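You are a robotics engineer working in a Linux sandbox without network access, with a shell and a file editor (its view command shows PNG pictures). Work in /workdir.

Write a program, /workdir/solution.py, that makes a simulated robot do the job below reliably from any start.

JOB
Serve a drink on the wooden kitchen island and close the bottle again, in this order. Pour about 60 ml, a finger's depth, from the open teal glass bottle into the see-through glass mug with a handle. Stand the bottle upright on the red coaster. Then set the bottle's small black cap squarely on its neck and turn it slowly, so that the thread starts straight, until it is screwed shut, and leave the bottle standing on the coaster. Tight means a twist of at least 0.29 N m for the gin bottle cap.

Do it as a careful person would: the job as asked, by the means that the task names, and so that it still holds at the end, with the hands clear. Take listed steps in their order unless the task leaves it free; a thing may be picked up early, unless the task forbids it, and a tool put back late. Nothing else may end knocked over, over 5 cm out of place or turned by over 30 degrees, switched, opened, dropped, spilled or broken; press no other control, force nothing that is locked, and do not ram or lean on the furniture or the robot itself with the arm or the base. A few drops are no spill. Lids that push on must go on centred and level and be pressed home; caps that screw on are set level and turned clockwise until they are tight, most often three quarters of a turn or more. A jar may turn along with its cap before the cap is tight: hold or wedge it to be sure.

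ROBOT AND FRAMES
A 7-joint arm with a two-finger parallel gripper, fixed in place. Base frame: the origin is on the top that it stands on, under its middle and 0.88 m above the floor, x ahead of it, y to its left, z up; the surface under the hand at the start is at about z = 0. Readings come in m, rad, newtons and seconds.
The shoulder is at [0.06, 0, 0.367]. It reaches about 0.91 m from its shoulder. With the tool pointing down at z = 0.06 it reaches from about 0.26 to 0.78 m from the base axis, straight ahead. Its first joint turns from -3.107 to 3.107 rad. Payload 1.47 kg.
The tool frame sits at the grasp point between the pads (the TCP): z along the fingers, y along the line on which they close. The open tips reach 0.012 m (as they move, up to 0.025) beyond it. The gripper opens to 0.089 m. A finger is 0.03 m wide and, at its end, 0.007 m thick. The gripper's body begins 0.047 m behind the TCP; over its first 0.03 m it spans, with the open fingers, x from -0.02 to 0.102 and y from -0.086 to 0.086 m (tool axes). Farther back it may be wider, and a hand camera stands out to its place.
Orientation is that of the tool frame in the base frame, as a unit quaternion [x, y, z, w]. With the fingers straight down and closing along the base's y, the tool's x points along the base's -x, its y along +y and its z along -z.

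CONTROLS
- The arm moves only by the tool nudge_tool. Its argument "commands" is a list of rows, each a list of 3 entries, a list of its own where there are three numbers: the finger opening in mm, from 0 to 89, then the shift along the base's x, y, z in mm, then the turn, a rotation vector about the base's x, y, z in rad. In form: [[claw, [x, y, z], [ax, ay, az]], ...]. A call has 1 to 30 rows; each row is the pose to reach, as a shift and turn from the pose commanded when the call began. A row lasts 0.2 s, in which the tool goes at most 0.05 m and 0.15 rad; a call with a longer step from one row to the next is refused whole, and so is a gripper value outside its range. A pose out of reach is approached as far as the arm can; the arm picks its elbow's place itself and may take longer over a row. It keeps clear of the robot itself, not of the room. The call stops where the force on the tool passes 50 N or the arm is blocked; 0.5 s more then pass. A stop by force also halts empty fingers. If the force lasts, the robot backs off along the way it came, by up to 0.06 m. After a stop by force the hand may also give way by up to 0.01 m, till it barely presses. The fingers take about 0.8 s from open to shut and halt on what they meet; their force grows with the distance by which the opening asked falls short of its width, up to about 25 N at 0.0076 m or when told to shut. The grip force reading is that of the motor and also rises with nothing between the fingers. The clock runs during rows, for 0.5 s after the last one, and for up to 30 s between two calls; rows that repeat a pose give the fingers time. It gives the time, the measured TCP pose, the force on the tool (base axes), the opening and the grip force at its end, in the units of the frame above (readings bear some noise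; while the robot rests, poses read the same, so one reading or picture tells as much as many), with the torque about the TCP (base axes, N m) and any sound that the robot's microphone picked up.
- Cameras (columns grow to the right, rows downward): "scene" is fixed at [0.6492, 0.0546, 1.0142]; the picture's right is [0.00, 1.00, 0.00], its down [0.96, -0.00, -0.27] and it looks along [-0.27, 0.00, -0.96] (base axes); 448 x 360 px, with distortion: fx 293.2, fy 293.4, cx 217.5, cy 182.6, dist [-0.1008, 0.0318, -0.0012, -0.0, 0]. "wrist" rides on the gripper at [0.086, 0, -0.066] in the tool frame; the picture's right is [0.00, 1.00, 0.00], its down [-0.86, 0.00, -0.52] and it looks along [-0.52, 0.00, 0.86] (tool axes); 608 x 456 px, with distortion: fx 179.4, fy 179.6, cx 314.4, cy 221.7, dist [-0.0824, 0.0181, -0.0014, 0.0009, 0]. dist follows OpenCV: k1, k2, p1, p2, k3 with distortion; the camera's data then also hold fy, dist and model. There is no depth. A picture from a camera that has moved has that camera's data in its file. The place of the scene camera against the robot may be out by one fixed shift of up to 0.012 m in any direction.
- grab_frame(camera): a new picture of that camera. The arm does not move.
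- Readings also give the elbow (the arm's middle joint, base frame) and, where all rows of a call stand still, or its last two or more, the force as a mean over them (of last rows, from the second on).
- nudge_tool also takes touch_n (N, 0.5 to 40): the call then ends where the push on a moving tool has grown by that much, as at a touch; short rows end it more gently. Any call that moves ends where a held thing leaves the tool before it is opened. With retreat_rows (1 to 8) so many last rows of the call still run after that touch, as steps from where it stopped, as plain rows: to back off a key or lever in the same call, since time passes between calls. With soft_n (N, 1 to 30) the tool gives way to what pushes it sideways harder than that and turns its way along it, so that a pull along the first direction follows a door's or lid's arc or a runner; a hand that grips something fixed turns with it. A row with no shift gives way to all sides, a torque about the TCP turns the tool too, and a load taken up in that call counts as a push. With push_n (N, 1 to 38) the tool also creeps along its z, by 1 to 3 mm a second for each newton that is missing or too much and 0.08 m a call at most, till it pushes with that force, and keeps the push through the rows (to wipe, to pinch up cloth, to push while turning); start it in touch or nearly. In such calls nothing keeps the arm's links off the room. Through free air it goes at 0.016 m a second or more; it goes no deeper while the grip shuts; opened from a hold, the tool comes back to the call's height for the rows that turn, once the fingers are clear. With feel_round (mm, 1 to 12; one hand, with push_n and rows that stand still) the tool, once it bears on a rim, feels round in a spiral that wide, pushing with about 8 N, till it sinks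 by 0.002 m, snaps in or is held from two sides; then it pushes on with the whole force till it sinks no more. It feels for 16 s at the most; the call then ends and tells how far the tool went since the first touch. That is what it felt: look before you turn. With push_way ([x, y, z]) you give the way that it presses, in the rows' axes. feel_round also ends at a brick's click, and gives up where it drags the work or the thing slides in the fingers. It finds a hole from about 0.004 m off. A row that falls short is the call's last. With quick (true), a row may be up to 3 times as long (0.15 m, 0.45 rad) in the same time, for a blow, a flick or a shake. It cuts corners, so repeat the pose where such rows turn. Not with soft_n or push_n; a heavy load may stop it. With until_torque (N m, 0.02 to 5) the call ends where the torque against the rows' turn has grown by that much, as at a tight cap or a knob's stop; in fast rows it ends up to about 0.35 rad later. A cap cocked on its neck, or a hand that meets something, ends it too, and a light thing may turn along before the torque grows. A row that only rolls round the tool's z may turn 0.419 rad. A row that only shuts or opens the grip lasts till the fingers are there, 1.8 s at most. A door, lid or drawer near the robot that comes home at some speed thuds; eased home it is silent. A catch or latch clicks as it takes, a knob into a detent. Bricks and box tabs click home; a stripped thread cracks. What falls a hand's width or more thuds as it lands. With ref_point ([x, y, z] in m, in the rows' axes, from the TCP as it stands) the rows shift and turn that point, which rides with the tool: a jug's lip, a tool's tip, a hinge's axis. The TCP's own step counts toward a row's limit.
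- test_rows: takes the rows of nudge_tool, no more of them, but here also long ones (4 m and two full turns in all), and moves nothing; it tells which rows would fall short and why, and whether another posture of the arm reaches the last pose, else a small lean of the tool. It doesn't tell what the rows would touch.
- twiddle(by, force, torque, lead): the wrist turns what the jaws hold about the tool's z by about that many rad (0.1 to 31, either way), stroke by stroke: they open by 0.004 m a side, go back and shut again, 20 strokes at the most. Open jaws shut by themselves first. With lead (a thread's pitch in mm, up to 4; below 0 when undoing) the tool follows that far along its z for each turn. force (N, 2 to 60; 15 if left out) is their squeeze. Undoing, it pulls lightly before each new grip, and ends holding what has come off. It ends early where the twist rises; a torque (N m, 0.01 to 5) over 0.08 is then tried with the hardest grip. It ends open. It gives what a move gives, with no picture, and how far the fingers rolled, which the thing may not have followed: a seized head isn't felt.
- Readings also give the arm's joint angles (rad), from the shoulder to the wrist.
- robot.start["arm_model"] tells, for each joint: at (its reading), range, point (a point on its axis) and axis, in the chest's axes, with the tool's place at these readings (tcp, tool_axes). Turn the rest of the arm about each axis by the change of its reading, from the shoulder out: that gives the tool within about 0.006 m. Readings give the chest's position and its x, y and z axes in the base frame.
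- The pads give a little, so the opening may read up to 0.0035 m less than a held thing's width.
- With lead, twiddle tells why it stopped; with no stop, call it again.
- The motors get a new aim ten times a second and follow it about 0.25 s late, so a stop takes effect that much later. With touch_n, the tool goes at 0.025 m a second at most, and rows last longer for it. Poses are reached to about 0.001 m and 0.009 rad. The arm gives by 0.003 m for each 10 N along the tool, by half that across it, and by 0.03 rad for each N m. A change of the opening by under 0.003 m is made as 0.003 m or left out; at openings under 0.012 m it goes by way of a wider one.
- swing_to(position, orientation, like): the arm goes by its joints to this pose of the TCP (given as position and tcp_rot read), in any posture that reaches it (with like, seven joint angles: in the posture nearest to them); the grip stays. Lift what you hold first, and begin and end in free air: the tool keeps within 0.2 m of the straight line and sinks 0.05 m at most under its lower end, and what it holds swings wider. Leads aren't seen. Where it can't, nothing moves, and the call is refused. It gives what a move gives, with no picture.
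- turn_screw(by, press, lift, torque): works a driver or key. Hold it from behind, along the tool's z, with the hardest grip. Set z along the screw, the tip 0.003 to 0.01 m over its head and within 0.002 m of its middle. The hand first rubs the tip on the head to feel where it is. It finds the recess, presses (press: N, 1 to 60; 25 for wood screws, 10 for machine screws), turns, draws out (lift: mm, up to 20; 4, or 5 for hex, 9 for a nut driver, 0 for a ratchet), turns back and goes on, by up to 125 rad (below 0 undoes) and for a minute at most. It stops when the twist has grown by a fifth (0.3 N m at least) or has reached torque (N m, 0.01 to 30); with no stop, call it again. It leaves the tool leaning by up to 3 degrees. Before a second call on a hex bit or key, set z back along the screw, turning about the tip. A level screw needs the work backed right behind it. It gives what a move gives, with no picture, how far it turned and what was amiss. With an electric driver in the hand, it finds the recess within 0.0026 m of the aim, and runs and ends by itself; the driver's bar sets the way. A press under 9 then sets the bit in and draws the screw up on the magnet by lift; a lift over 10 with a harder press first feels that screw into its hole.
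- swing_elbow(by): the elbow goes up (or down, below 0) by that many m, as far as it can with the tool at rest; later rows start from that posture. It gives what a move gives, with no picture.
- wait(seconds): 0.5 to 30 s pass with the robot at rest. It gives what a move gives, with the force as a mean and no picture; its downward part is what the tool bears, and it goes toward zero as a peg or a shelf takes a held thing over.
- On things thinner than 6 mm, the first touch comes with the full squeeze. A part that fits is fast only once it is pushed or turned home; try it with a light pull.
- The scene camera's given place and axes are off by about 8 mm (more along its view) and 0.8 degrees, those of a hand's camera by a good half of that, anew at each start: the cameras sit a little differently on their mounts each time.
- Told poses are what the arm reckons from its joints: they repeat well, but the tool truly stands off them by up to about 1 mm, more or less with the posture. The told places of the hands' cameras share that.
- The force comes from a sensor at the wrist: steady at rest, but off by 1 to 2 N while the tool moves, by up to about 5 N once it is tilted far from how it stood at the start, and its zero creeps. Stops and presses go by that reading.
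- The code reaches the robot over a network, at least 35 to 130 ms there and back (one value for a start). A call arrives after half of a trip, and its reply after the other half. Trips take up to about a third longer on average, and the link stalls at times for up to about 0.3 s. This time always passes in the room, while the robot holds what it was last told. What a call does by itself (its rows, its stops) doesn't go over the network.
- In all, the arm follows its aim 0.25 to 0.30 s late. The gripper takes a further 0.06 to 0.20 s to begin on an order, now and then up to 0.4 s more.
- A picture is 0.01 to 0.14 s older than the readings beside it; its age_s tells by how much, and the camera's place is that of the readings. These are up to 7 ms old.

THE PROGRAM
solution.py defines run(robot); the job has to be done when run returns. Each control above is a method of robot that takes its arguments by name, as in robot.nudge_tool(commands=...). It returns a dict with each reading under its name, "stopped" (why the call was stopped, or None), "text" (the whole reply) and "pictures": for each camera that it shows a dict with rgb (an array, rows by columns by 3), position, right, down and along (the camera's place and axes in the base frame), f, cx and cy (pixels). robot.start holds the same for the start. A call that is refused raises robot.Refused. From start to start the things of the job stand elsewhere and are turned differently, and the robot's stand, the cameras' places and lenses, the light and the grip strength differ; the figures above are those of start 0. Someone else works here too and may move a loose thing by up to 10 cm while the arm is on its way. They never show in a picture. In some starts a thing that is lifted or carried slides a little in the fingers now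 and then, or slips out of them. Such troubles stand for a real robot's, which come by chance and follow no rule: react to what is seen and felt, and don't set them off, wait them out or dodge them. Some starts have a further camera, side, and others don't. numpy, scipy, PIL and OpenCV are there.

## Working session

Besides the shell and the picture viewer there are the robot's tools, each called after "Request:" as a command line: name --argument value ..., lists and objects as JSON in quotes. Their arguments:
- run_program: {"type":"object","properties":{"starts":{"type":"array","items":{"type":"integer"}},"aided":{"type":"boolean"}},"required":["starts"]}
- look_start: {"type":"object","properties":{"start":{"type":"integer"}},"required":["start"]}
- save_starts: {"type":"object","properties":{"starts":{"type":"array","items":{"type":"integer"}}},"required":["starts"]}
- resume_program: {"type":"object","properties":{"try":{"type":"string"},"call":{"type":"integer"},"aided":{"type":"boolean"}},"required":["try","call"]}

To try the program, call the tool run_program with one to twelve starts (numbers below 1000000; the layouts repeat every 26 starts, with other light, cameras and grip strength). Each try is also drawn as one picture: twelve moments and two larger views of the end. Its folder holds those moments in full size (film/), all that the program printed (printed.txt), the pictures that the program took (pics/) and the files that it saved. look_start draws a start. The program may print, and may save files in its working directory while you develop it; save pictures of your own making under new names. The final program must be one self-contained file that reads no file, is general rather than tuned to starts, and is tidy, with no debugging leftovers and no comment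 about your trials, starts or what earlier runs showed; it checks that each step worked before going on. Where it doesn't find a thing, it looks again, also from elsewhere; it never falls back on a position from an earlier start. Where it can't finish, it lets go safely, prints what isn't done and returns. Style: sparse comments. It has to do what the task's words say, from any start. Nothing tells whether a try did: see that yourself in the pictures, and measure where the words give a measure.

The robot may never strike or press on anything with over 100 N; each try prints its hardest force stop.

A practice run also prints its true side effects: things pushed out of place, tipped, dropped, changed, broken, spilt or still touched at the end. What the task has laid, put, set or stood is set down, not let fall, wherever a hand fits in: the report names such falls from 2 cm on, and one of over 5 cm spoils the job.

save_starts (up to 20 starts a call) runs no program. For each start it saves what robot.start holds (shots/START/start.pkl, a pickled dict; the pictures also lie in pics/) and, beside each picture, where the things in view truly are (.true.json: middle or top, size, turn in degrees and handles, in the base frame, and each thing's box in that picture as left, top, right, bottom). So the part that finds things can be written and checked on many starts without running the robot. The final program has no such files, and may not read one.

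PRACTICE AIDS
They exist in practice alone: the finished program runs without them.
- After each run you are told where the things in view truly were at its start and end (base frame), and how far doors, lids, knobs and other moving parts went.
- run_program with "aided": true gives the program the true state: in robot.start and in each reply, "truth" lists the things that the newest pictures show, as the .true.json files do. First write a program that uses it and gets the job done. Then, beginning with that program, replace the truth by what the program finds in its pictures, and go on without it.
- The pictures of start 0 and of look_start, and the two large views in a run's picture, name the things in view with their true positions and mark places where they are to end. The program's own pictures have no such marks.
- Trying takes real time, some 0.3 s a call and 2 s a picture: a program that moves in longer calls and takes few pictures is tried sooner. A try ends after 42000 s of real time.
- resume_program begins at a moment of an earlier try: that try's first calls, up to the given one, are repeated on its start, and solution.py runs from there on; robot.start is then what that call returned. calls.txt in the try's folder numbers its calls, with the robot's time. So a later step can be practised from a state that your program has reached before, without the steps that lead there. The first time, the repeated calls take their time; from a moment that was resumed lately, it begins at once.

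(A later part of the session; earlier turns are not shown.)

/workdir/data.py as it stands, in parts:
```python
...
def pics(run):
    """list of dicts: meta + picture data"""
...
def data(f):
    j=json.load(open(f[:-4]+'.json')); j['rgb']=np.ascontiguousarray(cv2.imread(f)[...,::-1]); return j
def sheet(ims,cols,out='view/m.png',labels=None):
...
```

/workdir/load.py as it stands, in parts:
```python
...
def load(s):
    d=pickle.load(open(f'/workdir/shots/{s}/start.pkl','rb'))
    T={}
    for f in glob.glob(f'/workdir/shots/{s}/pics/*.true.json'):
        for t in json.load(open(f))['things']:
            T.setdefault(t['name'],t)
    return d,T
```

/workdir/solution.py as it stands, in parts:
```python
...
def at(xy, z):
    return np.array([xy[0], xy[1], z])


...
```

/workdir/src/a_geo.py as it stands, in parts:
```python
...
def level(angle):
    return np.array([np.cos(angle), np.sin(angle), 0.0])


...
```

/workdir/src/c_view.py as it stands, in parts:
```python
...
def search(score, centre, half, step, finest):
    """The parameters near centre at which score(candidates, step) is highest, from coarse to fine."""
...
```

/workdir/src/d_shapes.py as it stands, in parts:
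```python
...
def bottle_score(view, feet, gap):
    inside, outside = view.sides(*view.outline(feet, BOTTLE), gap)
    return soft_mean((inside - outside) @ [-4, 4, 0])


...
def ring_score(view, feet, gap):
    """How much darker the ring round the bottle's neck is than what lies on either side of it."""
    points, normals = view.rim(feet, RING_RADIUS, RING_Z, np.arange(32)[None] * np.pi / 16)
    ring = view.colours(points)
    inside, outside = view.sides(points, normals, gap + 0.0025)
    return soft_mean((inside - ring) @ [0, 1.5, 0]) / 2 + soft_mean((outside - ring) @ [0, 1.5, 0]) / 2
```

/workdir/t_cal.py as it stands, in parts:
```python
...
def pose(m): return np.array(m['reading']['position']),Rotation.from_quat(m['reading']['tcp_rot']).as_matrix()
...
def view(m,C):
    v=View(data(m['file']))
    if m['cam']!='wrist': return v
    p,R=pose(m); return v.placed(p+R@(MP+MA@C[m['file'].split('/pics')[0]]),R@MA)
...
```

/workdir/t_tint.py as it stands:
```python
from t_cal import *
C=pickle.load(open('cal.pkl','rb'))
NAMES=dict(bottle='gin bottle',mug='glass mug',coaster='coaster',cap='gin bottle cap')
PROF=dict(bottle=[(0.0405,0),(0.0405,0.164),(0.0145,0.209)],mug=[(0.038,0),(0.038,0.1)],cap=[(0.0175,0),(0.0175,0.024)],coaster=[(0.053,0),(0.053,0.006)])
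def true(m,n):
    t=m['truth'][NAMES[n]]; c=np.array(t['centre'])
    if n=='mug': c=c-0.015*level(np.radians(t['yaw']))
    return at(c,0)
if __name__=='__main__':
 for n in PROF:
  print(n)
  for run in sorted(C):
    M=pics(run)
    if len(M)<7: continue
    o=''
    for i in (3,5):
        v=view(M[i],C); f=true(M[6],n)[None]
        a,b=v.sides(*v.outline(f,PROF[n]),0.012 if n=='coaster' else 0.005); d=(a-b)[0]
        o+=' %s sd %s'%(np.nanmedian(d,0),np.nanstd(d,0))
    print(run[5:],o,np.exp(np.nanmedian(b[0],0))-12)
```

```bash
cd /workdir && cat src/d_job.py src/z_log.py data.py t_cal.py
```

```text
RING_Z, NECK_TOP, NECK_RADIUS = 0.216, 0.243, 0.0145
COASTER_Z = 0.006
GRASP_Z, CARRY_Z, HIGH_Z = 0.118, 0.27, 0.36
DRINK_N = 0.57
TIGHT_NM = 0.33


class Job:
    def __init__(self, robot):
        self.arm = Arm(robot)
        self.eyes = Eyes(self.arm)
        self.room = None
        self.place = {}
        self.holding = None

    def posts(self, *names):
        sizes = {"bottle": [(0.045, 0.19), (0.02, 0.255)], "mug": [(0.04, 0.1), (0.06, 0.085)]}
        return [(self.place[name], *size) for name in names for size in sizes[name]]

    def choose(self, options, posts, with_bottle=False):
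        """Of (cost, choice, poses) options, the choice whose poses suit the arm best."""
        best = (np.inf, None)
        for cost, choice, poses in sorted(options, key=lambda option: option[0]):
            extra = 0
            for pose in poses:
                joints = self.arm.posture(*pose) if cost + extra < best[0] else None
                gap = -1 if joints is None else self.room.clearance(*self.arm.balls(joints, with_bottle), posts)
                if gap < -0.01:
                    break
                strain = max(0, abs(joints[6]) - 2.8) + abs(joints[2]) + max(0, 1.2 - joints[3]) / 2
                extra = max(extra, 3 * strain + 40 * max(0, 0.04 - gap))
            else:
                best = min(best, (cost + extra, choice), key=lambda pair: pair[0])
        if best[1] is None:
            raise Failed("there is no free way for the arm")
        return best[1]

    def side_way(self, spot):
        """The yaw from which to hold a bottle standing at spot, and how far to draw back from it."""
        options = []
        for yaw in np.arange(-2.6, 0.05, 0.1) + self.room.yaw:
            for back in (0.17, 0.12, 0.075):
                poses = [(at(spot, z) - by * level(yaw), sideways(yaw))
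                         for by, z in ((0, GRASP_Z), (back, GRASP_Z), (back, HIGH_Z))]
                options.append((0.5 * abs(yaw - self.room.yaw + 1.3) + 15 * (0.17 - back), (yaw, back), poses))
        return self.choose(options, self.posts("mug"))

    def rise(self):
        position = self.arm.position
        if position[2] < HIGH_Z - 0.02:
            reach = np.hypot(position[0] - 0.06, position[1])
            self.arm.follow([(at(position, HIGH_Z) - max(0, reach - 0.7) * level(bearing(position)), self.arm.axes)])

    def overhead(self, spot, z=0.4):
        """Puts the wrist camera above a spot, looking straight down."""
        axes = leaning(self.room.yaw, 0.54)
        position = at(spot, z) - 0.04 * self.room.along
        if self.arm.axes[2, 2] < -0.5 and abs(self.arm.joints[6]) < 1.2 and abs(self.arm.joints[2]) < 0.4:
            self.arm.move(position, axes)
        else:
            self.arm.swing(position, axes)

    def survey(self):
        arm, eyes = self.arm, self.eyes
        self.room = eyes.island()
        views = [eyes.look("wrist")]
        arm.move(at(arm.position, max(0.44, arm.position[2])))
        for share in (0.5, 0.0):
            arm.spin_to(arm.joints[6] * share)
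            views.append(eyes.look("wrist"))
        for ahead in (0.38, 0.66):
            self.overhead(self.room.point(ahead, 0.06))
            views.append(eyes.look("wrist"))
            if ahead < 0.5:
                eyes.look("scene")
        eyes.look("scene")
        for name in ("bottle", "mug", "coaster", "cap"):
            self.place[name] = eyes.truth(name, self.room)

    def refind(self, name, z=0.0):
        """Looks for a thing again; tells how far it is from where it was."""
        was = self.place[name]
        self.eyes.look("wrist", name)
        self.eyes.look("scene", name)
        self.place[name] = self.eyes.truth(name, self.room)
        return np.linalg.norm(self.place[name] - was)

    def take_bottle(self):
        arm = self.arm
        for _ in range(5):
            yaw, back = self.side_way(self.place["bottle"])
            axes, way = sideways(yaw), level(yaw)
            self.rise()
            arm.swing(at(self.place["bottle"], HIGH_Z) - back * way, axes)
            arm.move(at(self.place["bottle"], GRASP_Z) - back * way, axes)
            if self.refind("bottle") > 0.03:
                continue
            arm.settle(at(self.place["bottle"], GRASP_Z) - 0.08 * way, axes, 0.002)
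            if self.refind("bottle") < 0.01:
                grasp = at(self.place["bottle"], GRASP_Z)
                arm.settle(grasp - 0.055 * way, axes)
                arm.feel(grasp, axes, 4, 0.008)
                if np.linalg.norm(arm.position - grasp) < 0.006:
                    arm.grip(0)
                    if 0.076 < arm.width < 0.086:
                        self.holding = "bottle"
                        arm.move(grasp + 0.02 * UP, axes, pace=0.005)
                        self.ring = self.eyes.held_ring()
                        return
                    arm.grip(89)
            arm.move(arm.position - 0.1 * way, axes, pace=0.02)
        raise Failed("the bottle could not be grasped")

    def pour_pose(self, yaw, tilt):
        axes = sideways(yaw, tilt)
        lip = self.ring + [NECK_TOP - RING_Z, -NECK_RADIUS, 0]
        position = at(self.place["mug"], 0.112) - 0.018 * level(yaw + np.pi / 2) - axes @ lip
        position[2] = max(position[2], 0.125 + 0.1 * max(0, 1.3 - tilt))
        return position, axes

    def watch_pose(self):
        """A pose on the way to the mug from which the wrist camera sees it beside the bottle."""
        options = []
        for turn in np.arange(-3.0, -1.5, 0.1):
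            for back in (0.1, 0.05):
                yaw = self.room.yaw + turn
                position = at(self.place["mug"], 0.24) - 0.1 * level(yaw + np.pi / 2) - back * level(yaw)
                options.append((abs(turn + 2.6) + 6 * (0.1 - back), (position, yaw), [(position, sideways(yaw, 0.9))]))
        return self.choose(options, [], with_bottle=True)

    def carry(self, position, yaw, roll):
        """Takes the bottle to another pose, turning it about the point that suits the arm."""
        axes, options = self.arm.axes, []
        yaw0 = yaw + (np.arctan2(axes[1, 2], axes[0, 2]) - yaw + np.pi) % (2 * np.pi) - np.pi
        for lever in (0.0, 0.1, 0.2, 0.3):
            start = np.r_[self.arm.position - lever * level(yaw0), yaw0, np.arctan2(axes[2, 1], axes[2, 0])]
            poses = [(step[:3] + lever * level(step[3]), sideways(*step[3:]))
                     for step in np.linspace(start, np.r_[position - lever * level(yaw), yaw, roll], 7)[1:]]
            options.append((lever, poses, poses[:-1]))
        self.arm.travel(self.choose(options, [], with_bottle=True), pace=0.025, turn=0.1)

    def pour_way(self):
        options = [(abs(turn + 2.6), yaw, [self.pour_pose(yaw, tilt) for tilt in (1.3, 1.8, 0.9)])
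                   for turn in np.arange(-3.6, -1.9, 0.1) for yaw in [turn + self.room.yaw]]
        return self.choose(options, [], with_bottle=True)

    def pour(self):
        arm = self.arm
        arm.move(at(arm.position, CARRY_Z), pace=0.02)
        for _ in range(4):
            self.carry(*self.watch_pose(), 0.9)
            self.ring = self.eyes.held_ring()
            if self.refind("mug") < 0.03:
                break
        yaw = self.pour_way()
        self.carry(at(self.pour_pose(yaw, 0.9)[0], 0.24), yaw, 0.9)
        arm.move(*self.pour_pose(yaw, 0.9), pace=0.02)
        self.refind("mug")
        if not SKIP:
            self.meter(yaw)
        position, axes = self.pour_pose(yaw, 0.9)
        arm.travel([(position, axes), (at(position, CARRY_Z), axes)], pace=0.02, turn=0.1)

    def stand_bottle(self):
        arm = self.arm
        for _ in range(4):
            yaw, back = self.side_way(self.place["coaster"])
            axes, way = sideways(yaw), level(yaw)
            self.carry(at(self.place["coaster"], CARRY_Z) - min(back, 0.1) * way, yaw, 0)
            if self.refind("coaster") < 0.03:
                break
        self.ring = self.eyes.held_ring()
        target = at(self.place["coaster"], COASTER_Z + RING_Z) - axes @ self.ring
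        arm.travel([(at(target, CARRY_Z), axes), (target + 0.015 * UP, axes)], pace=0.02)
        arm.settle(target + 0.012 * UP, axes, 0.002)
        if not arm.feel(target - 0.012 * UP, axes, 5):
            raise Failed("the coaster was not felt")
        arm.grip(89)
        self.holding = None
        arm.move(arm.position - 0.06 * way, axes, pace=0.012)
        arm.move(target - back * way, axes)
        self.refind("bottle", COASTER_Z)
        self.rise()

    def cap_way(self):
        spot, options = self.place["cap"], []
        for lean in (0.0, 0.2, 0.35, 0.5, 0.65):
            for aside in (0, 0.5, -0.5, 1.0, -1.0, 1.5, -1.5):
                axes = leaning(bearing(spot) + aside, lean)
                poses = [(at(spot, z), axes) for z in (0.03, 0.12, 0.21, 0.31)]
                options.append((2 * lean + 0.3 * abs(aside), (bearing(spot) + aside, lean), poses))
        return self.choose(options, self.posts("mug", "bottle"))

    def take_cap(self):
        arm = self.arm
        self.overhead(self.room.point(0.68, 0.08))
        self.refind("cap")
        for _ in range(5):
            yaw, lean = self.cap_way()
            axes, height = leaning(yaw, lean), 0.026 + 0.008 * lean
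            arm.claw = 60
            arm.travel([(at(self.place["cap"], z), axes) for z in (0.31, 0.09)])
            if self.refind("cap") < 0.02:
                arm.settle(at(self.place["cap"], 0.055), axes, 0.0015)
                if not arm.feel(at(self.place["cap"], height), axes, 4):
                    self.refind("cap")
                    cap = axes.T @ (at(self.place["cap"], 0) - arm.position) * [1, 0, 1]
                    arm.grip(0)
                    if 0.03 < arm.width < 0.038:
                        self.holding = "cap"
                        self.eyes.look("wrist", "held")
                        arm.move(arm.position + 0.02 * UP, axes, pace=0.005)
                        self.eyes.look("wrist", "held")
                        arm.move(at(arm.position, 0.31), axes, pace=0.03)
                        return cap, lean
                    arm.grip(60)
            arm.move(at(arm.position, 0.31), axes)
        raise Failed("the cap could not be grasped")

    def set_cap(self):
        arm = self.arm
        cap, lean = self.take_cap()
        yaw = bearing(self.place["bottle"])
        axes = leaning(yaw, lean)
        rim = COASTER_Z + NECK_TOP
        arm.move(at(self.place["bottle"], 0.31) - 0.04 * level(yaw), axes, pace=0.03)
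        arm.settle(at(self.place["bottle"], rim + 0.015) - axes @ cap - 0.035 * level(yaw), axes, 0.002)
        self.refind("bottle", COASTER_Z)
        self.eyes.look("wrist", "held")
        aim = at(self.place["bottle"], rim) - axes @ cap
        guesses = grid(aim, 0.003, 0.00015)
        odds = np.exp(-np.sum((guesses - aim[:2]) ** 2, axis=1) / (2 * 0.0008 ** 2))
        arm.move(aim + 0.008 * UP, axes, pace=0.015)
        for hop in range(40):
            spot = guesses[odds.argmax()]
            arm.move(at(spot, aim[2] + 0.004), axes)
            if not arm.feel(arm.position - 0.012 * UP, axes, 2, 0.002):
                break
            odds *= 1 - 0.9 * np.exp(-(np.linalg.norm(guesses - arm.position[:2], axis=1) / 0.0006) ** 4)
            arm.move(arm.position + 0.004 * UP, axes)
        else:
            raise Failed("the cap did not go over the neck")
        print("hops", hop, arm.position - aim)
        arm.feel(arm.position - 0.016 * UP, axes, 3, 0.002)
        print("sunk", arm.position - aim)
        self.place["bottle"] = (arm.position + arm.axes @ cap)[:2]
        arm.grip(55)
        self.holding = None
        arm.move(arm.position + 0.04 * UP, axes, pace=0.015)

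    def screw_cap(self):
        arm, spot = self.arm, self.place["bottle"]
        arm.move(at(spot, 0.3), leaning(bearing(spot), 0))
        self.eyes.look("wrist", "capped")
        arm.spin_to(-2.7)
        axes = leaning(np.arctan2(arm.axes[1, 0], arm.axes[0, 0]), 0)
        arm.settle(at(spot, 0.285), axes)
        self.eyes.look("wrist", "capped")
        arm.settle(at(spot, 0.257), axes)
        arm.grip(0)
        if not 0.03 < arm.width < 0.038:
            raise Failed("the cap is not on the neck")
        arm.nudge([((0, 0, 0), (0, 0, 0))] * 6, push_n=5)
        top = arm.position[2]
        for rate, count in ((0.05, 28), (0.1, 20), (0.1, 16)):
            if arm.nudge([((0, 0, 0), (0, 0, -rate * k)) for k in range(1, count + 1)], push_n=5, until_torque=0.2):
                break
        print("drop", top - arm.position[2])
        arm.grip(89)

    def tighten(self):
        """Presses the palm on the cap, so that the bottle cannot spin, and turns."""
        arm, spot = self.arm, self.place["bottle"]
        arm.spin_to(-1.5)
        axes = leaning(np.arctan2(arm.axes[1, 0], arm.axes[0, 0]), 0)
        arm.settle(at(spot, 0.22), axes)
        zero = arm.torque[2]
        if not arm.feel(at(spot, 0.195), axes, 3, 0.002):
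            raise Failed("the cap was not felt")
        print("palm", arm.position)
        out = level(bearing(spot))
        shifted, tipped = np.zeros(3), np.zeros(3)
        for _ in range(5):
            depth = np.clip((37 - arm.force[2]) / 1600, -0.009, 0.009)
            shift = at(spot - arm.position[:2], -depth) - 0.25 * depth * out
            tip = np.cross(arm.axes[:, 2], -UP) + 0.9 * depth * np.cross(UP, out)
            arm.nudge([(shift * k / 3, tip * k / 3) for k in (1, 2, 3)])
            shifted, tipped = shifted + shift, tipped + tip
        for _ in range(24):
            arm.nudge([((0, 0, 0), rot(tipped) @ -UP * 0.05 * k) for k in (1, 2, 3)])
            if arm.torque[2] - zero > TIGHT_NM:
                break
        tight = arm.torque[2] - zero > TIGHT_NM
        arm.nudge([(-shifted * k / 6, -tipped * k / 6) for k in range(1, 7)])
        arm.move(at(arm.position, 0.32), pace=0.02)
        self.eyes.look("wrist", "end")
        if not tight:
            raise Failed("the cap did not come tight")


def run(robot):
    job = Job(robot)
    try:
        for step in (job.survey, job.take_bottle, job.pour, job.stand_bottle, job.set_cap, job.screw_cap, job.tighten):
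            print("==", step.__name__)
            step()
    except (Failed, robot.Refused) as trouble:
        print("Not done:", trouble)


import pickle as _pk
class _Logged:
    def __init__(s,robot):
        s.r=robot; s.start=robot.start; s.Refused=robot.Refused; s.T={}; s.meta=[]; s.tag=''; s.last=robot.start; s.n=0; s.shown={}
        s.take(robot.start)
    def take(s,r):
        t=r.get('truth') or []
        if isinstance(t,dict): t=t.get('things',[])
        for a in t: s.T[a['name']]=a
    def __getattr__(s,name):
        def call(**kw):
            r=getattr(s.r,name)(**kw); s.take(r); s.n+=1
            if name=='grab_frame':
                import sys
                f=sys._getframe(1); st=[]
                while f and len(st)<4: st.append(f.f_code.co_name); f=f.f_back
                s.meta.append(dict(n=s.n,cam=kw['camera'],tag=s.tag,stack=st,reading={k:s.last[k] for k in ('position','tcp_rot','gripper_width','time_s')},truth={k:s.T[k] for k in s.T if k in ('gin bottle','glass mug','coaster','gin bottle cap')}))
                s.tag=''; _pk.dump(s.meta,open('meta.pkl','wb'))
                return r
            if 'position' not in r: return r
            s.last=r; out=''
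            for k,n in (('gin bottle','B'),('glass mug','M'),('coaster','C'),('gin bottle cap','K')):
                if k in s.T:
                    a=s.T[k]; v=(tuple(a['centre']),a.get('yaw'),a.get('tilt'))
                    if s.shown.get(k)!=v:
                        s.shown[k]=v; out+=' %s%s y%s t%s'%(n,list(v[0]),v[1],v[2])
                        c=Rotation.from_quat(r['tcp_rot']).as_matrix().T@(np.array(v[0])-r['position'])
                        if np.linalg.norm(c)<0.06: out+=' in%s'%np.round(c*1000).astype(int).tolist()
            extra={k:v for k,v in r.items() if k not in('stopped','text','time_s','position','tcp_rot','wrist_force','wrist_torque','gripper_width','grasp_force','joint angles','elbow','chest position','chest axes','truth','pictures','mean force') and 'allow' not in k and 'stopped' not in k}
            print(' #%d'%s.n,name[:5],r['time_s'],r['position'],'F',r.get('mean force',r['wrist_force']),'T',r['wrist_torque'],'w',r['gripper_width'],'q',np.round(r['joint angles'],2).tolist(),out,(r['stopped'] or '')[:70],extra or '')
            return r
        return call
_run=run
def run(robot):
    import traceback
    try: _run(_Logged(robot))
    except Exception: traceback.print_exc(file=__import__('sys').stdout)
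    print('\n'*2500)
import pickle,glob,json,cv2,numpy as np,os
def pics(run):
    """list of dicts: meta + picture data"""
    meta=pickle.load(open(run+'/meta.pkl','rb'))
    fs=sorted(f for f in glob.glob(run+'/pics/*.png') if not os.path.basename(f).startswith('000_'))
    assert len(fs)==len(meta),(run,len(fs),len(meta))
    for m,f in zip(meta,fs):
        assert f.endswith(m['cam']+'.png'),f
        m['file']=f
    return meta
def data(f):
    j=json.load(open(f[:-4]+'.json')); j['rgb']=np.ascontiguousarray(cv2.imread(f)[...,::-1]); return j
def sheet(ims,cols,out='view/m.png',labels=None):
    h=max(i.shape[0] for i in ims); w=max(i.shape[1] for i in ims)
    S=np.zeros((h*((len(ims)+cols-1)//cols),w*cols,3),np.uint8)
    for k,i in enumerate(ims):
        i=i.copy()
        if labels: cv2.putText(i,str(labels[k]),(3,13),0,0.45,(255,255,0),1)
        S[k//cols*h:k//cols*h+i.shape[0],k%cols*w:k%cols*w+i.shape[1]]=i
    cv2.imwrite(out,S[...,::-1])
for f in ('a_geo','b_arm','c_view'): exec(open(f'src/{f}.py').read())
from data import *
import time
np.set_printoptions(precision=2,suppress=True,linewidth=200)
MP=np.array([0.0865,0,-0.0661]); MA=np.array([[0,-0.8559,-0.5172],[1,0,0],[0,-0.5172,0.8559]])
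def pose(m): return np.array(m['reading']['position']),Rotation.from_quat(m['reading']['tcp_rot']).as_matrix()
def cal(d):
    v=View(d).placed(MP,MA); P,N=finger_edges()
    def sc(sh,gap):
        i,o=v.sides(P-(sh@v.axes.T)[:,None],N,gap)
        return np.nan_to_num(np.tanh(1.5*(o-i)@[1,0,-0.5])).mean(1)
    return search(sc,[0,0,0.012],[0.014,0.014,0.024],0.002,0.0002)
def view(m,C):
    v=View(data(m['file']))
    if m['cam']!='wrist': return v
    p,R=pose(m); return v.placed(p+R@(MP+MA@C[m['file'].split('/pics')[0]]),R@MA)
if __name__=='__main__':
  C={}
  for run in sorted(glob.glob('runs/01[78]*')):
    out=[]; t=time.time()
    for i,m in enumerate(pics(run)):
        if m['cam']=='wrist' and m['reading']['gripper_width']>0.088:
            s,q=cal(data(m['file'])); out.append((q,i,s))
    out.sort(key=lambda a:-a[0]); C[run]=out[0][2]
    print(run[5:],' '.join('%d:%.2f%s'%(i,q,s*1000) for q,i,s in out[:6]),'%.1f'%(time.time()-t))
  pickle.dump(C,open('cal.pkl','wb'))
```

```bash
cd /workdir && ls runs runs/018_start4 runs/018_start4/pics | head -120; cat t_find.py t_shape.py t_slide.py; python3 -c "
from data import *
M=pics('runs/018_start4')
for i,m in enumerate(M): print(i,m['cam'],m['tag'],m['stack'][1:3],m['reading']['position'])
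M=pics('runs/018_start11')
sheet([data(m['file'])['rgb'] for m in [M[i] for i in (0,3,5,7,9,11,13,15,17)]],3,'view/m.png',(0,3,5,7,9,11,13,15,17))
"
```

```text
runs:
003_start0
004_start0
005_start0
006_start0
007_start0
008_start3
008_start6
009_start3
010_start3
011_start3
012_start3
013_start3
014_start3
015_start3
016_start3
017_start1
017_start14
018_start11
018_start12
018_start15
018_start19
018_start2
018_start20
018_start23
018_start4
018_start5
018_start7
018_start8
018_start9

runs/018_start4:
calls.txt
film
film.png
meta.pkl
pics
printed.txt
solution.py

runs/018_start4/pics:
000_scene.json
000_scene.png
000_wrist.json
000_wrist.png
001_wrist.json
001_wrist.png
004_wrist.json
004_wrist.png
006_wrist.json
006_wrist.png
009_wrist.json
009_wrist.png
010_scene.json
010_scene.png
012_wrist.json
012_wrist.png
013_scene.json
013_scene.png
017_wrist.json
017_wrist.png
018_scene.json
018_scene.png
020_wrist.json
020_wrist.png
021_scene.json
021_scene.png
028_wrist.json
028_wrist.png
032_wrist.json
032_wrist.png
033_wrist.json
033_wrist.png
034_scene.json
034_scene.png
037_wrist.json
037_wrist.png
038_scene.json
038_scene.png
042_wrist.json
042_wrist.png
043_scene.json
043_scene.png
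044_wrist.json
044_wrist.png
052_wrist.json
052_wrist.png
053_scene.json
053_scene.png
057_wrist.json
057_wrist.png
058_scene.json
058_scene.png
from t_tint import *
import t_cal
exec(open('src/d_shapes.py').read())
SC=dict(bottle=bottle_score,mug=mug_score,coaster=coaster_score,cap=cap_score)
def lift(xy,z): return np.c_[xy,np.full(len(xy),z)]
def room_of(run):
    s=int(run.split('start')[1])%26; return Room({15:-0.785,20:-0.785,23:0.785}.get(s,0),0.155)
if __name__=='__main__':
 for n in SC:
  print(n)
  for run in sorted(C):
    M=pics(run)
    if len(M)<7: continue
    R=room_of(run); V=[view(M[i],C) for i in (0,3,5)]; t=time.time()
    def sc(c,gap,V=V): return sum(SC[n](v,R.point(c[:,0],c[:,1]),gap) for v in V)
    c,q=search(sc,[0.55,0.14],[0.42,0.16],0.007,0.0012); p=R.point(*c); T=true(M[6],n)
    g=grid([0.55,0.14],0.42,0.007); g=g[(np.abs(g[:,1]-0.14)<0.16)&(np.linalg.norm(g-c,axis=1)>0.05)]; s=sc(g,0.007)
    o=''
    for i in (4,6,8):
        v=view(M[i],C); e,qs=search(lambda c,gap:SC[n](v,lift(c,0),gap),p[:2],0.11,0.007,0.0012); o+=' | %s %.2f'%((e-T[:2])*1000,qs)
    print(run[5:],(p-T)[:2]*1000,'%.2f / %.2f'%(sc(c[None],0.007)[0],s.max()),g[s.argmax()],np.array([SC[n](v,p[None],0.003)[0] for v in V]),o,'%.1f'%(time.time()-t))
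from t_cal import *
C=pickle.load(open('cal.pkl','rb'))
BOT=[(0.042,0.0),(0.042,0.168),(0.0145,0.214)]
def draw(v,m,pts,box=None,Z=3,pad=12):
    uv=v.pixels(pts).reshape(-1,2); rgb=data(m['file'])['rgb']
    x0,y0=np.maximum(uv.min(0)-pad,0).astype(int); x1,y1=np.minimum(uv.max(0)+pad,rgb.shape[1::-1]).astype(int)
    Z=min(450/(x1-x0),600/(y1-y0))
    im=cv2.resize(rgb[y0:y1,x0:x1],None,fx=Z,fy=Z,interpolation=cv2.INTER_CUBIC)
    for p in (uv-[x0,y0]+0.5)*Z: cv2.circle(im,(int(p[0]),int(p[1])),1,(255,0,255),-1)
    return im
if __name__=='__main__':
  T=[]
  for run in ('runs/018_start9','runs/018_start7'):
    M=pics(run)
    m=M[9]; v=view(m,C); f=at(m['truth']['gin bottle']['centre'],0)[None]
    T.append(draw(v,m,np.concatenate([v.outline(f,BOT+[(0.0145,0.243)])[0],v.rim(f,0.0167,0.216,np.arange(16)[None]*np.pi/8)[0]],1)))
    m=M[11]; v=view(m,C); f=at(m['truth']['gin bottle']['centre'],m['truth']['gin bottle']['centre'][2]-0.1215)[None]
    T.append(draw(v,m,np.concatenate([v.outline(f,[(0.042,0.12)]+BOT[1:])[0],v.rim(f,0.0167,0.216,np.arange(16)[None]*np.pi/8)[0]],1)))
    m=M[30]; v=view(m,C); f=at(m['truth']['gin bottle']['centre'],0.006)[None]
    T.append(draw(v,m,np.concatenate([v.rim(f,0.0145,0.243,np.arange(16)[None]*np.pi/8)[0],v.rim(f,0.0167,0.216,np.arange(16)[None]*np.pi/8)[0]],1)))
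    m=M[13]; v=view(m,C); f=at(m['truth']['glass mug']['centre'],0)[None]
    T.append(draw(v,m,v.outline(f,[(0.038,0),(0.038,0.1)])[0],pad=25))
  sheet(T,4)
import sys,re,glob
for d in sorted(sum([glob.glob(a) for a in sys.argv[1:]],[])):
    L=open(d+'/printed.txt').read().split('\n'); out=[]; last={}
    stage=''
    for l in L:
        if l.startswith('=='): stage=l[3:]
        m=re.match(r' #(\d+) \w+ ([\d.]+)',l)
        if not m: continue
        for k in 'BK':
            x=re.search(k+r'\[[^\]]*\] y\S+ t\S+ in(\[[^\]]*\])',l)
            if x and not (k=='K' and stage in('screw_cap','tighten')):
                v=eval(x.group(1))
                if k not in last or max(abs(a-b) for a,b in zip(v,last[k]))>2: out.append('%s#%s %s'%(k,m.group(1),v)); last[k]=v
        for k in 'MC':
            x=re.search(k+r'(\[[^\]]*\]) y',l)
            if x:
                v=eval(x.group(1))
                if k in last and max(abs(a-b) for a,b in zip(v,last[k]))>0.004: out.append('%s#%s %s'%(k,m.group(1),v))
                last[k]=v
    w=[re.search(r'F \[\S+ \S+ (\S+)\]',L[i-1]).group(1) for i,l in enumerate(L) if l=='== pour']
    print(d,w,out)
0 wrist  ['survey', 'run'] [0.3158, -0.0542, 0.4664]
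1 wrist  ['survey', 'run'] [0.3159, -0.0542, 0.4664]
2 wrist  ['survey', 'run'] [0.3157, -0.0541, 0.466]
3 wrist  ['survey', 'run'] [0.3399, 0.0928, 0.4]
4 scene  ['survey', 'run'] [0.3399, 0.0928, 0.4]
5 wrist  ['survey', 'run'] [0.6202, 0.091, 0.4003]
6 scene  ['survey', 'run'] [0.6202, 0.091, 0.4003]
7 wrist bottle ['refind', 'take_bottle'] [0.5974, 0.1102, 0.1175]
8 scene bottle ['refind', 'take_bottle'] [0.5974, 0.1102, 0.1175]
9 wrist bottle ['refind', 'take_bottle'] [0.6216, 0.0254, 0.1177]
10 scene bottle ['refind', 'take_bottle'] [0.6216, 0.0254, 0.1177]
11 wrist ring ['held_ring', 'take_bottle'] [0.6428, -0.0527, 0.137]
12 wrist ring ['held_ring', 'pour'] [0.3072, 0.197, 0.2407]
13 wrist mug ['refind', 'pour'] [0.3072, 0.197, 0.2407]
14 scene mug ['refind', 'pour'] [0.3072, 0.197, 0.2407]
15 wrist mug ['refind', 'pour'] [0.2439, 0.1811, 0.1651]
16 scene mug ['refind', 'pour'] [0.2439, 0.1811, 0.1651]
17 wrist coaster ['refind', 'stand_bottle'] [0.6166, 0.1716, 0.2703]
18 scene coaster ['refind', 'stand_bottle'] [0.6166, 0.1716, 0.2703]
19 wrist ring ['held_ring', 'stand_bottle'] [0.6166, 0.1716, 0.2703]
20 wrist bottle ['refind', 'stand_bottle'] [0.5847, 0.2332, 0.1286]
21 scene bottle ['refind', 'stand_bottle'] [0.5847, 0.2332, 0.1286]
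22 wrist cap ['refind', 'take_cap'] [0.6401, 0.0711, 0.4]
23 scene cap ['refind', 'take_cap'] [0.6401, 0.0711, 0.4]
```

View /workdir/view/m.png

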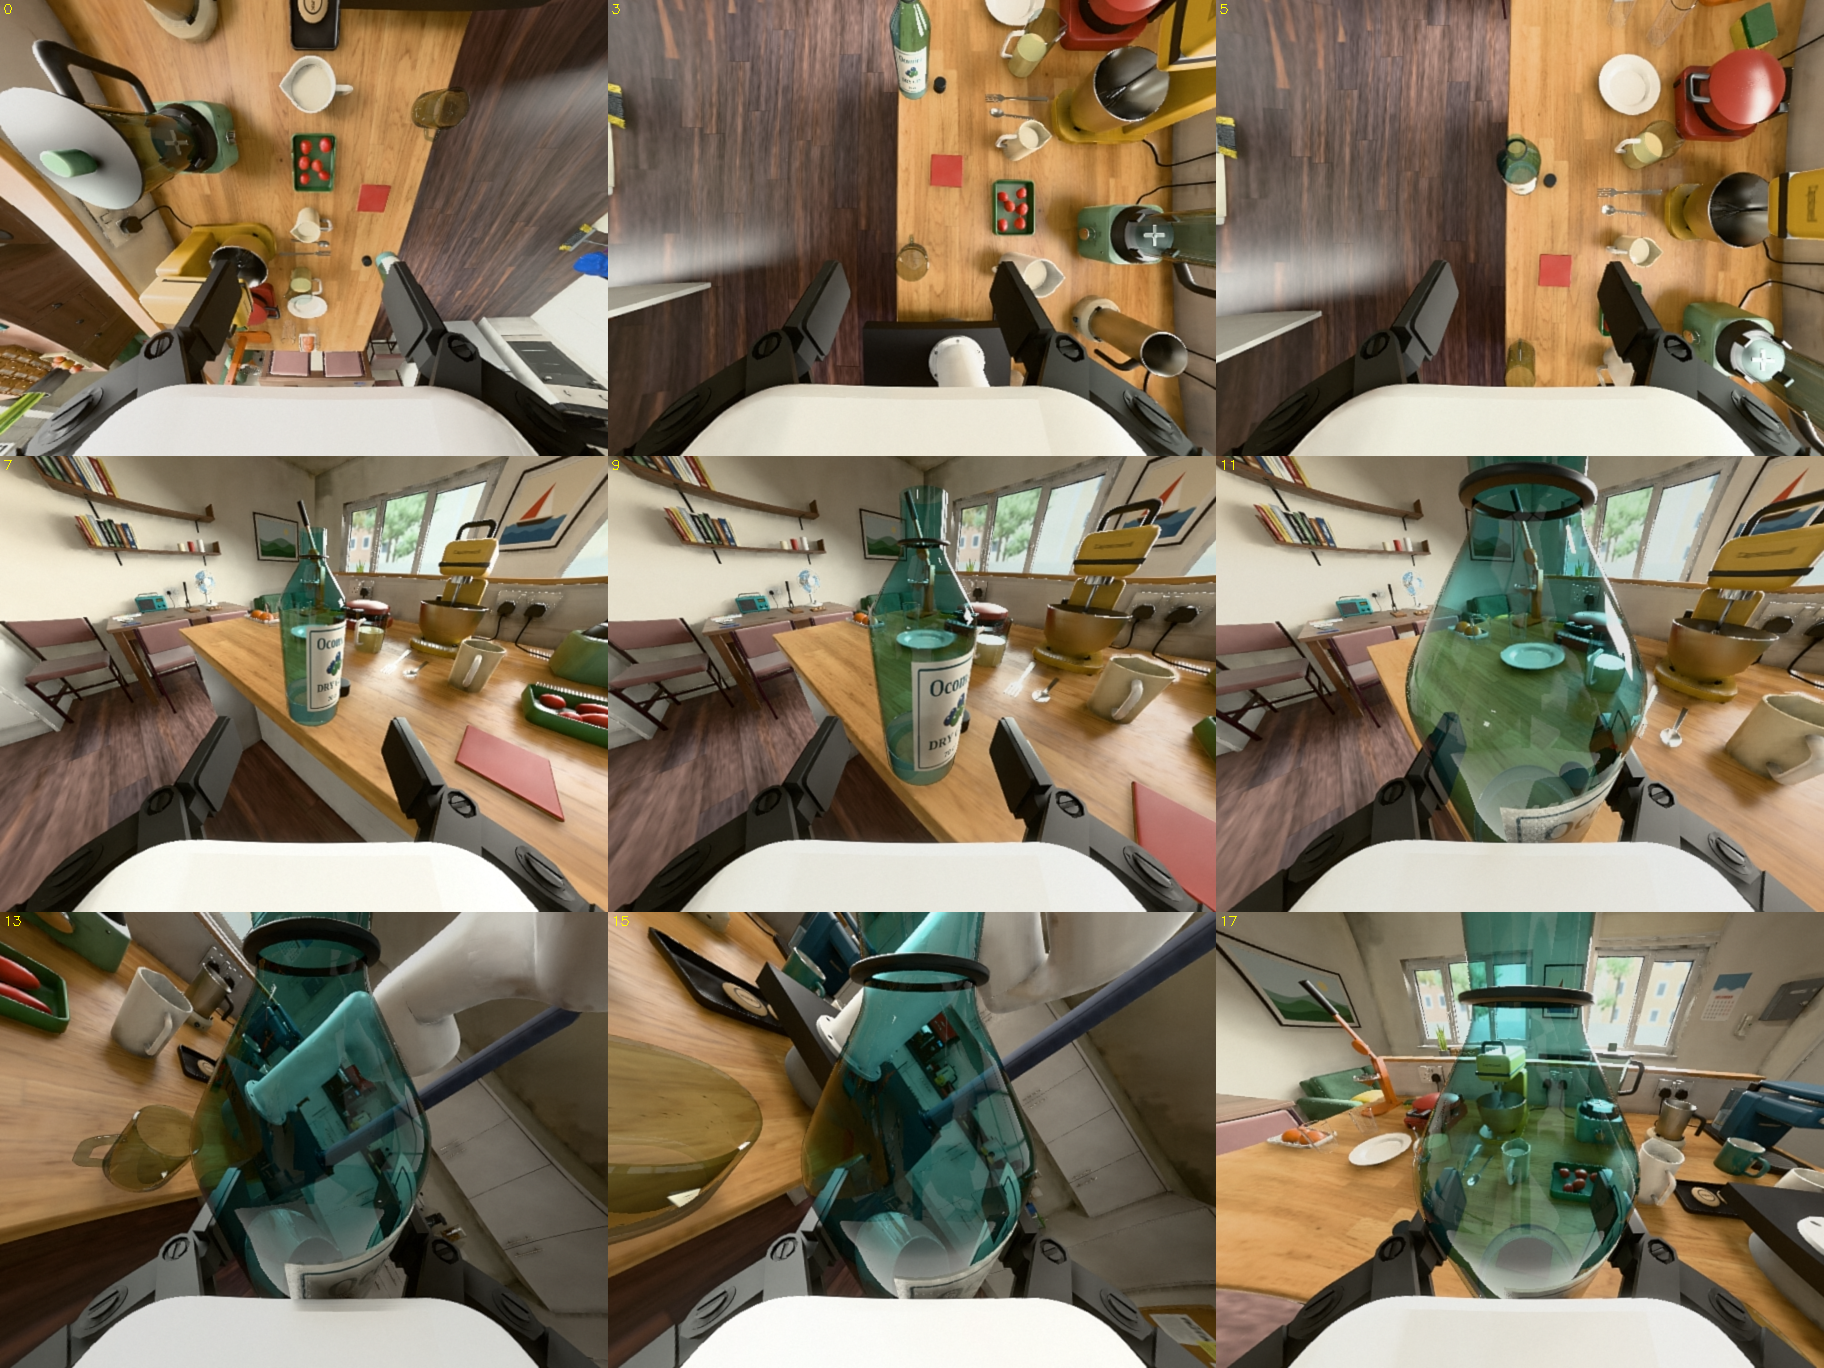

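```bash
cd /workdir && python3 -c "
from data import *
M=pics('runs/018_start11')
for i,m in enumerate(M[17:]): print(i+17,m['cam'],m['tag'],m['stack'][1:3],m['reading']['position'],m['reading']['gripper_width'])
print(M[19]['truth'])
I=(18,20,22,24,26,29,30,33,34)
sheet([data(m['file'])['rgb'] for m in [M[i] for i in I]],3,'view/m.png',I)
"
```

```text
17 wrist coaster ['refind', 'stand_bottle'] [0.5065, 0.1097, 0.2699] 0.0803
18 scene coaster ['refind', 'stand_bottle'] [0.5065, 0.1097, 0.2699] 0.0803
19 wrist ring ['held_ring', 'stand_bottle'] [0.5065, 0.1097, 0.2699] 0.0803
20 wrist bottle ['refind', 'stand_bottle'] [0.4959, 0.1763, 0.1337] 0.0888
21 scene bottle ['refind', 'stand_bottle'] [0.4959, 0.1763, 0.1337] 0.0888
22 wrist cap ['refind', 'take_cap'] [0.6398, 0.0636, 0.3999] 0.0888
23 scene cap ['refind', 'take_cap'] [0.6398, 0.0636, 0.3999] 0.0888
24 wrist cap ['refind', 'take_cap'] [0.7706, 0.0302, 0.0911] 0.0599
25 scene cap ['refind', 'take_cap'] [0.7706, 0.0302, 0.0911] 0.0599
26 wrist cap ['refind', 'take_cap'] [0.7699, 0.0306, 0.0279] 0.0599
27 scene cap ['refind', 'take_cap'] [0.7699, 0.0306, 0.0279] 0.0599
28 wrist held ['take_cap', 'set_cap'] [0.7697, 0.0304, 0.0276] 0.034
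29 wrist held ['take_cap', 'set_cap'] [0.77, 0.0305, 0.0474] 0.034
30 wrist bottle ['refind', 'set_cap'] [0.4917, -0.0013, 0.2926] 0.034
31 scene bottle ['refind', 'set_cap'] [0.4917, -0.0013, 0.2926] 0.034
32 wrist held ['set_cap', 'run'] [0.4917, -0.0013, 0.2926] 0.034
33 wrist capped ['screw_cap', 'run'] [0.5266, -0.0018, 0.3] 0.0551
34 wrist capped ['screw_cap', 'run'] [0.5261, -0.001, 0.2852] 0.0551
35 wrist end ['tighten', 'run'] [0.5262, -0.0016, 0.3201] 0.0888
{'gin bottle': {'name': 'gin bottle', 'centre': [0.506, 0.111, 0.264], 'size': [0.084, 0.084, 0.243], 'yaw': -126.0, 'tilt': 2, 'foot_top_z': [0.14, 0.387]}, 'glass mug': {'name': 'glass mug', 'centre': [0.301, 0.104, 0.05], 'size': [0.106, 0.076, 0.1], 'yaw': 3.0, 'tilt': 0, 'foot_top_z': [0.0, 0.1]}, 'coaster': {'name': 'coaster', 'centre': [0.524, 0.011, 0.003], 'size': [0.09, 0.09, 0.006], 'yaw': 88.0, 'tilt': 0, 'foot_top_z': [0.0, 0.006]}, 'gin bottle cap': {'name': 'gin bottle cap', 'centre': [0.77, 0.03, 0.012], 'size': [0.035, 0.035, 0.024], 'yaw': 0.0, 'tilt': 0, 'foot_top_z': [0.0, 0.024]}}
```

View /workdir/view/m.png

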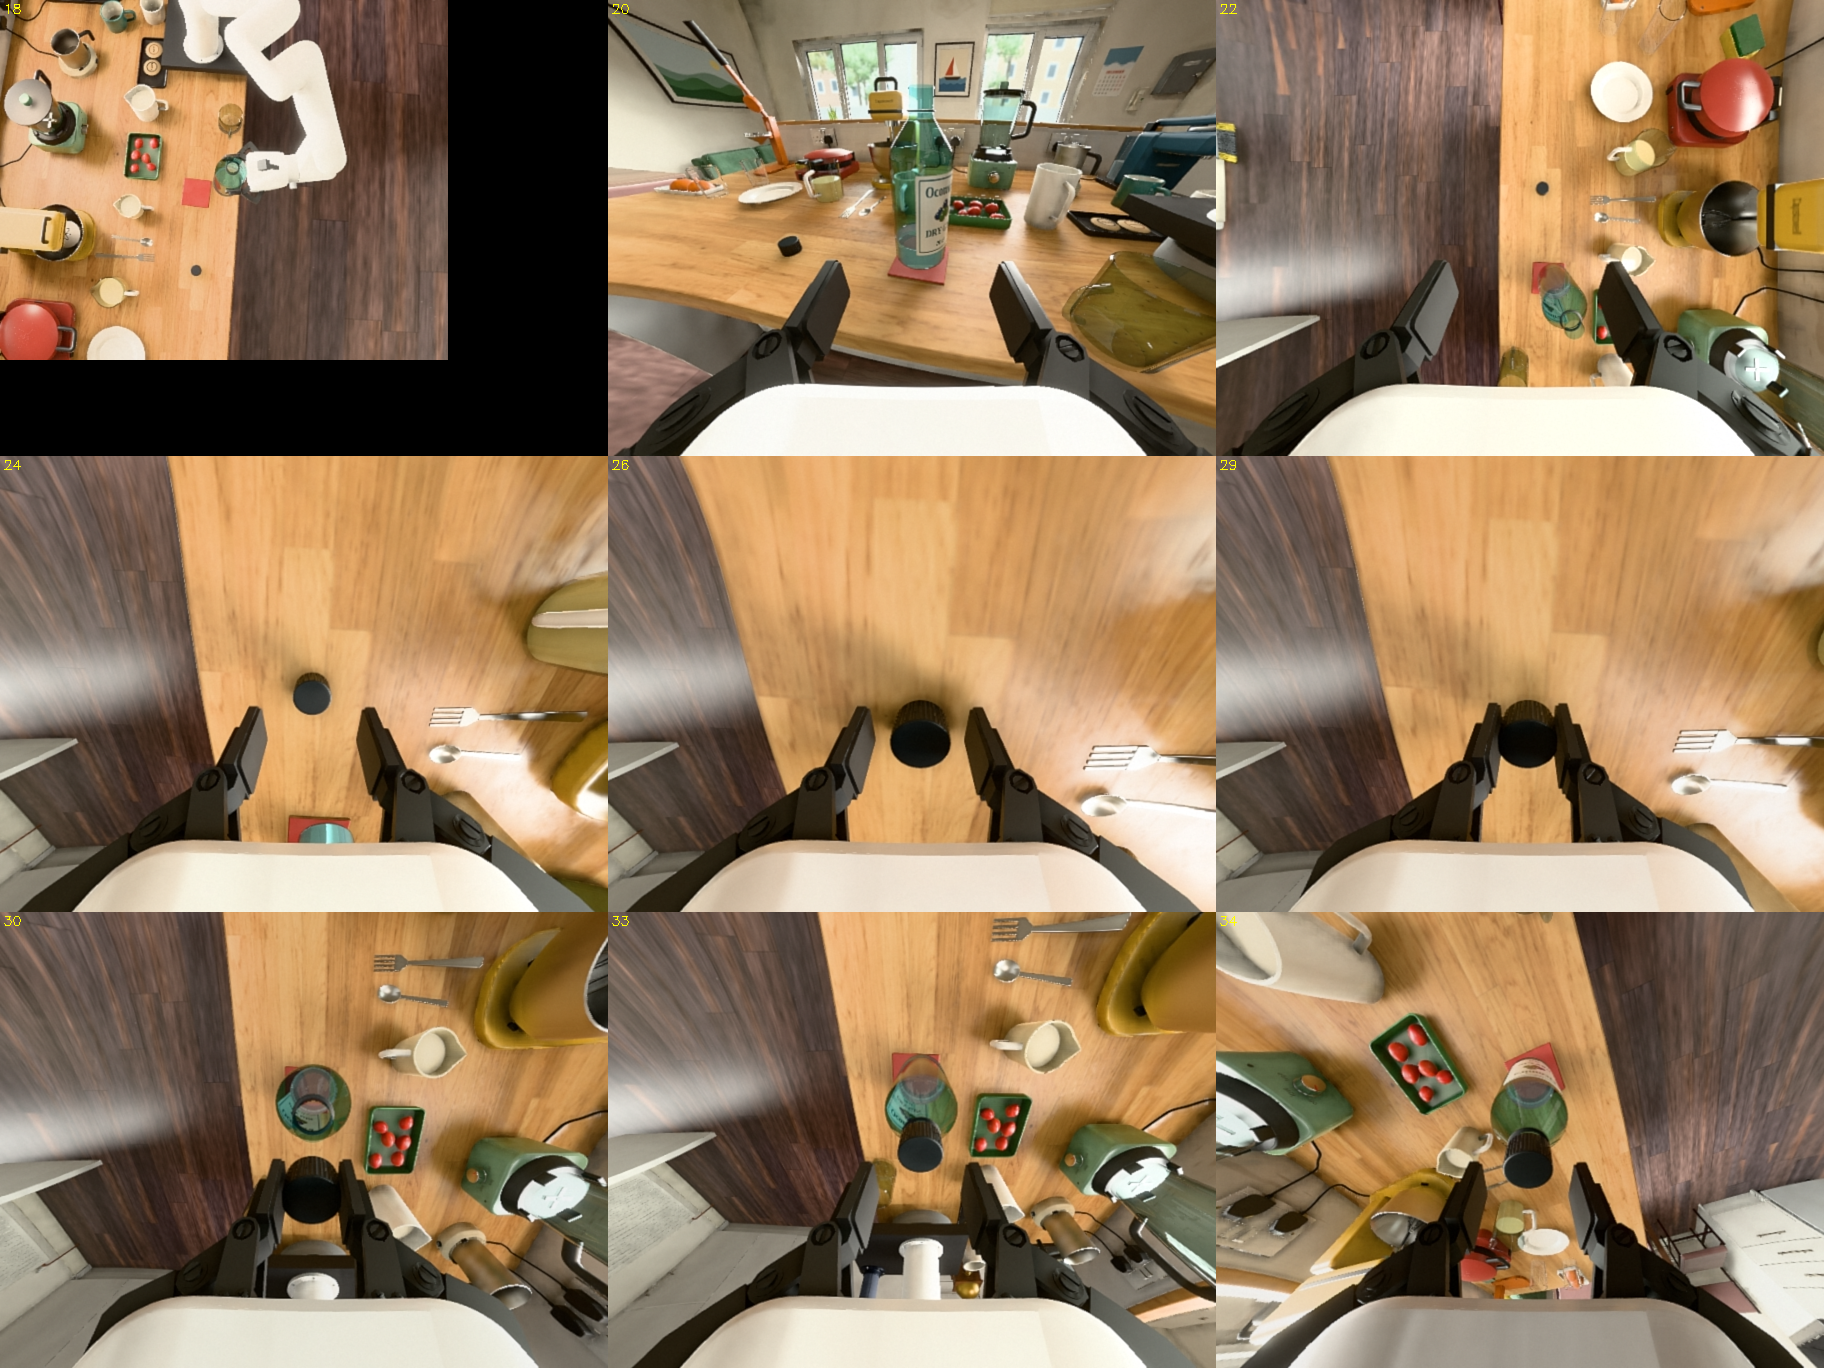

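```bash
cd /workdir && cat t_tint.py | head -20; cat > t_b.py <<'EOF'
from t_cal import *
C=pickle.load(open('cal.pkl','rb'))
exec(open('src/d_shapes.py').read())
NAMES=dict(bottle='gin bottle',mug='glass mug',coaster='coaster',cap='gin bottle cap')
def true(m,n):
    t=m['truth'][NAMES[n]]; c=np.array(t['centre'])
    if n=='mug': c=c-0.015*level(np.radians(t['yaw']))
    return c
def lift(xy,z): return np.c_[xy,np.full(len(xy),z)]
RUNS=[r for r in sorted(C)]
if __name__=='__main__':
  for run in RUNS:
    M=pics(run); o=''
    for i,z in ((7,0),(9,0),(20,0.006)):
        if i>=len(M): continue
        m=M[i]; v=view(m,C); T=true(m,'bottle'); p,R=pose(m)
        e,q=search(lambda c,gap:bottle_score(v,lift(c,z),gap),T[:2]+[0.02,-0.01],0.12,0.006,0.0005)
        e2,q2=search(lambda c,gap:bottle_score(v,lift(c,z),gap)+ring_score(v,lift(c,z),gap),e,0.012,0.002,0.0005)
        o+=' | %s %.2f %s %.2f'%((R.T@(at(e,0)-at(T,0)))[1:]*1000,q,(R.T@(at(e2,0)-at(T,0)))[1:]*1000,q2)
    print(run[5:].ljust(12),o)
EOF
python3 t_b.py
```

```text
from t_cal import *
C=pickle.load(open('cal.pkl','rb'))
NAMES=dict(bottle='gin bottle',mug='glass mug',coaster='coaster',cap='gin bottle cap')
PROF=dict(bottle=[(0.0405,0),(0.0405,0.164),(0.0145,0.209)],mug=[(0.038,0),(0.038,0.1)],cap=[(0.0175,0),(0.0175,0.024)],coaster=[(0.053,0),(0.053,0.006)])
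def true(m,n):
    t=m['truth'][NAMES[n]]; c=np.array(t['centre'])
    if n=='mug': c=c-0.015*level(np.radians(t['yaw']))
    return at(c,0)
if __name__=='__main__':
 for n in PROF:
  print(n)
  for run in sorted(C):
    M=pics(run)
    if len(M)<7: continue
    o=''
    for i in (3,5):
        v=view(M[i],C); f=true(M[6],n)[None]
        a,b=v.sides(*v.outline(f,PROF[n]),0.012 if n=='coaster' else 0.005); d=(a-b)[0]
        o+=' %s sd %s'%(np.nanmedian(d,0),np.nanstd(d,0))
    print(run[5:],o,np.exp(np.nanmedian(b[0],0))-12)
017_start1    | [0.7  4.91] 0.46 [  0.08 -13.21] 0.51 | [ 0.36 -3.91] 0.34 [ 0.67 -5.81] 0.80 | [0.36 5.43] 0.47 [ 1.61 -5.34] 0.29
017_start14   | [-1.82  7.86] 0.54 [ -3.26 -11.19] 0.41 | [-0.15  5.91] 0.38 [ 3.9  -2.88] 0.22 | [-0.88  9.72] 0.52 [-0.87  9.31] 0.30
018_start11   | [0.91 6.36] 0.57 [0.73 3.08] 0.77 | [0.62 3.3 ] 0.45 [  4.78 -11.24] 0.52 | [0.39 5.6 ] 0.56 [0.57 1.92] 0.76
018_start12   | [1.98 7.99] 0.61 [0.85 3.89] 0.39 | [1.87 5.42] 0.53 [2.08 3.99] 0.69
018_start15   | [-0.94  7.24] 0.60 [ -1.6  -12.18] 0.33 | [1.22 7.03] 0.50 [ -6.14 -15.31] 0.44 | [-1.37  7.08] 0.63 [-1.65  4.54] 0.46
018_start19   | [-0.19  3.96] 0.55 [-0.32  1.43] 1.20 | [0.94 2.43] 0.42 [ 0.95 -0.91] 0.80 | [2.08 4.85] 0.51 [ 2.02 -0.29] 0.73
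018_start2    | [-3.47  7.71] 0.65 [-3.74  4.3 ] 0.47 | [-1.29  3.25] 0.44 [ -3.26 -11.26] 0.79 | [-1.48  6.69] 0.65 [-1.21  3.48] 0.53
018_start20  
018_start23   | [-1.79  6.93] 0.53 [ -2.6  -12.48] 0.41 | [-0.63  3.41] 0.44 [-2.71 -8.21] 0.64 | [-1.31  7.94] 0.60 [-1.45  4.05] 0.46
018_start4    | [-0.15  4.84] 0.55 [-0.26  6.27] 1.02 | [0.11 2.48] 0.37 [0.1  0.65] 0.67 | [-0.74  7.72] 0.55 [-0.77  2.53] 1.12
018_start5    | [0.71 8.3 ] 0.53 [1.25 4.22] 0.87 | [1.44 5.18] 0.41 [1.4  3.99] 0.58 | [0.1  8.91] 0.61 [0.52 4.78] 0.78
018_start7    | [1.19 6.5 ] 0.66 [1.14 4.52] 1.32 | [2.01 3.75] 0.52 [1.75 4.99] 1.38 | [1.84 9.04] 0.71 [1.84 5.04] 0.96
018_start8    | [-2.27  4.72] 0.48 [ -2.89 -14.7 ] 0.59 | [-0.19  3.19] 0.34 [ -0.32 -12.2 ] 0.59 | [-1.51  4.26] 0.47 [-1.59 -0.28] 0.38
018_start9    | [-0.19  6.84] 0.50 [0.71 4.1 ] 0.50 | [0.85 4.81] 0.36 [-2.36 -8.58] 0.53 | [-1.36  4.75] 0.56 [-1.21  2.89] 0.47
```

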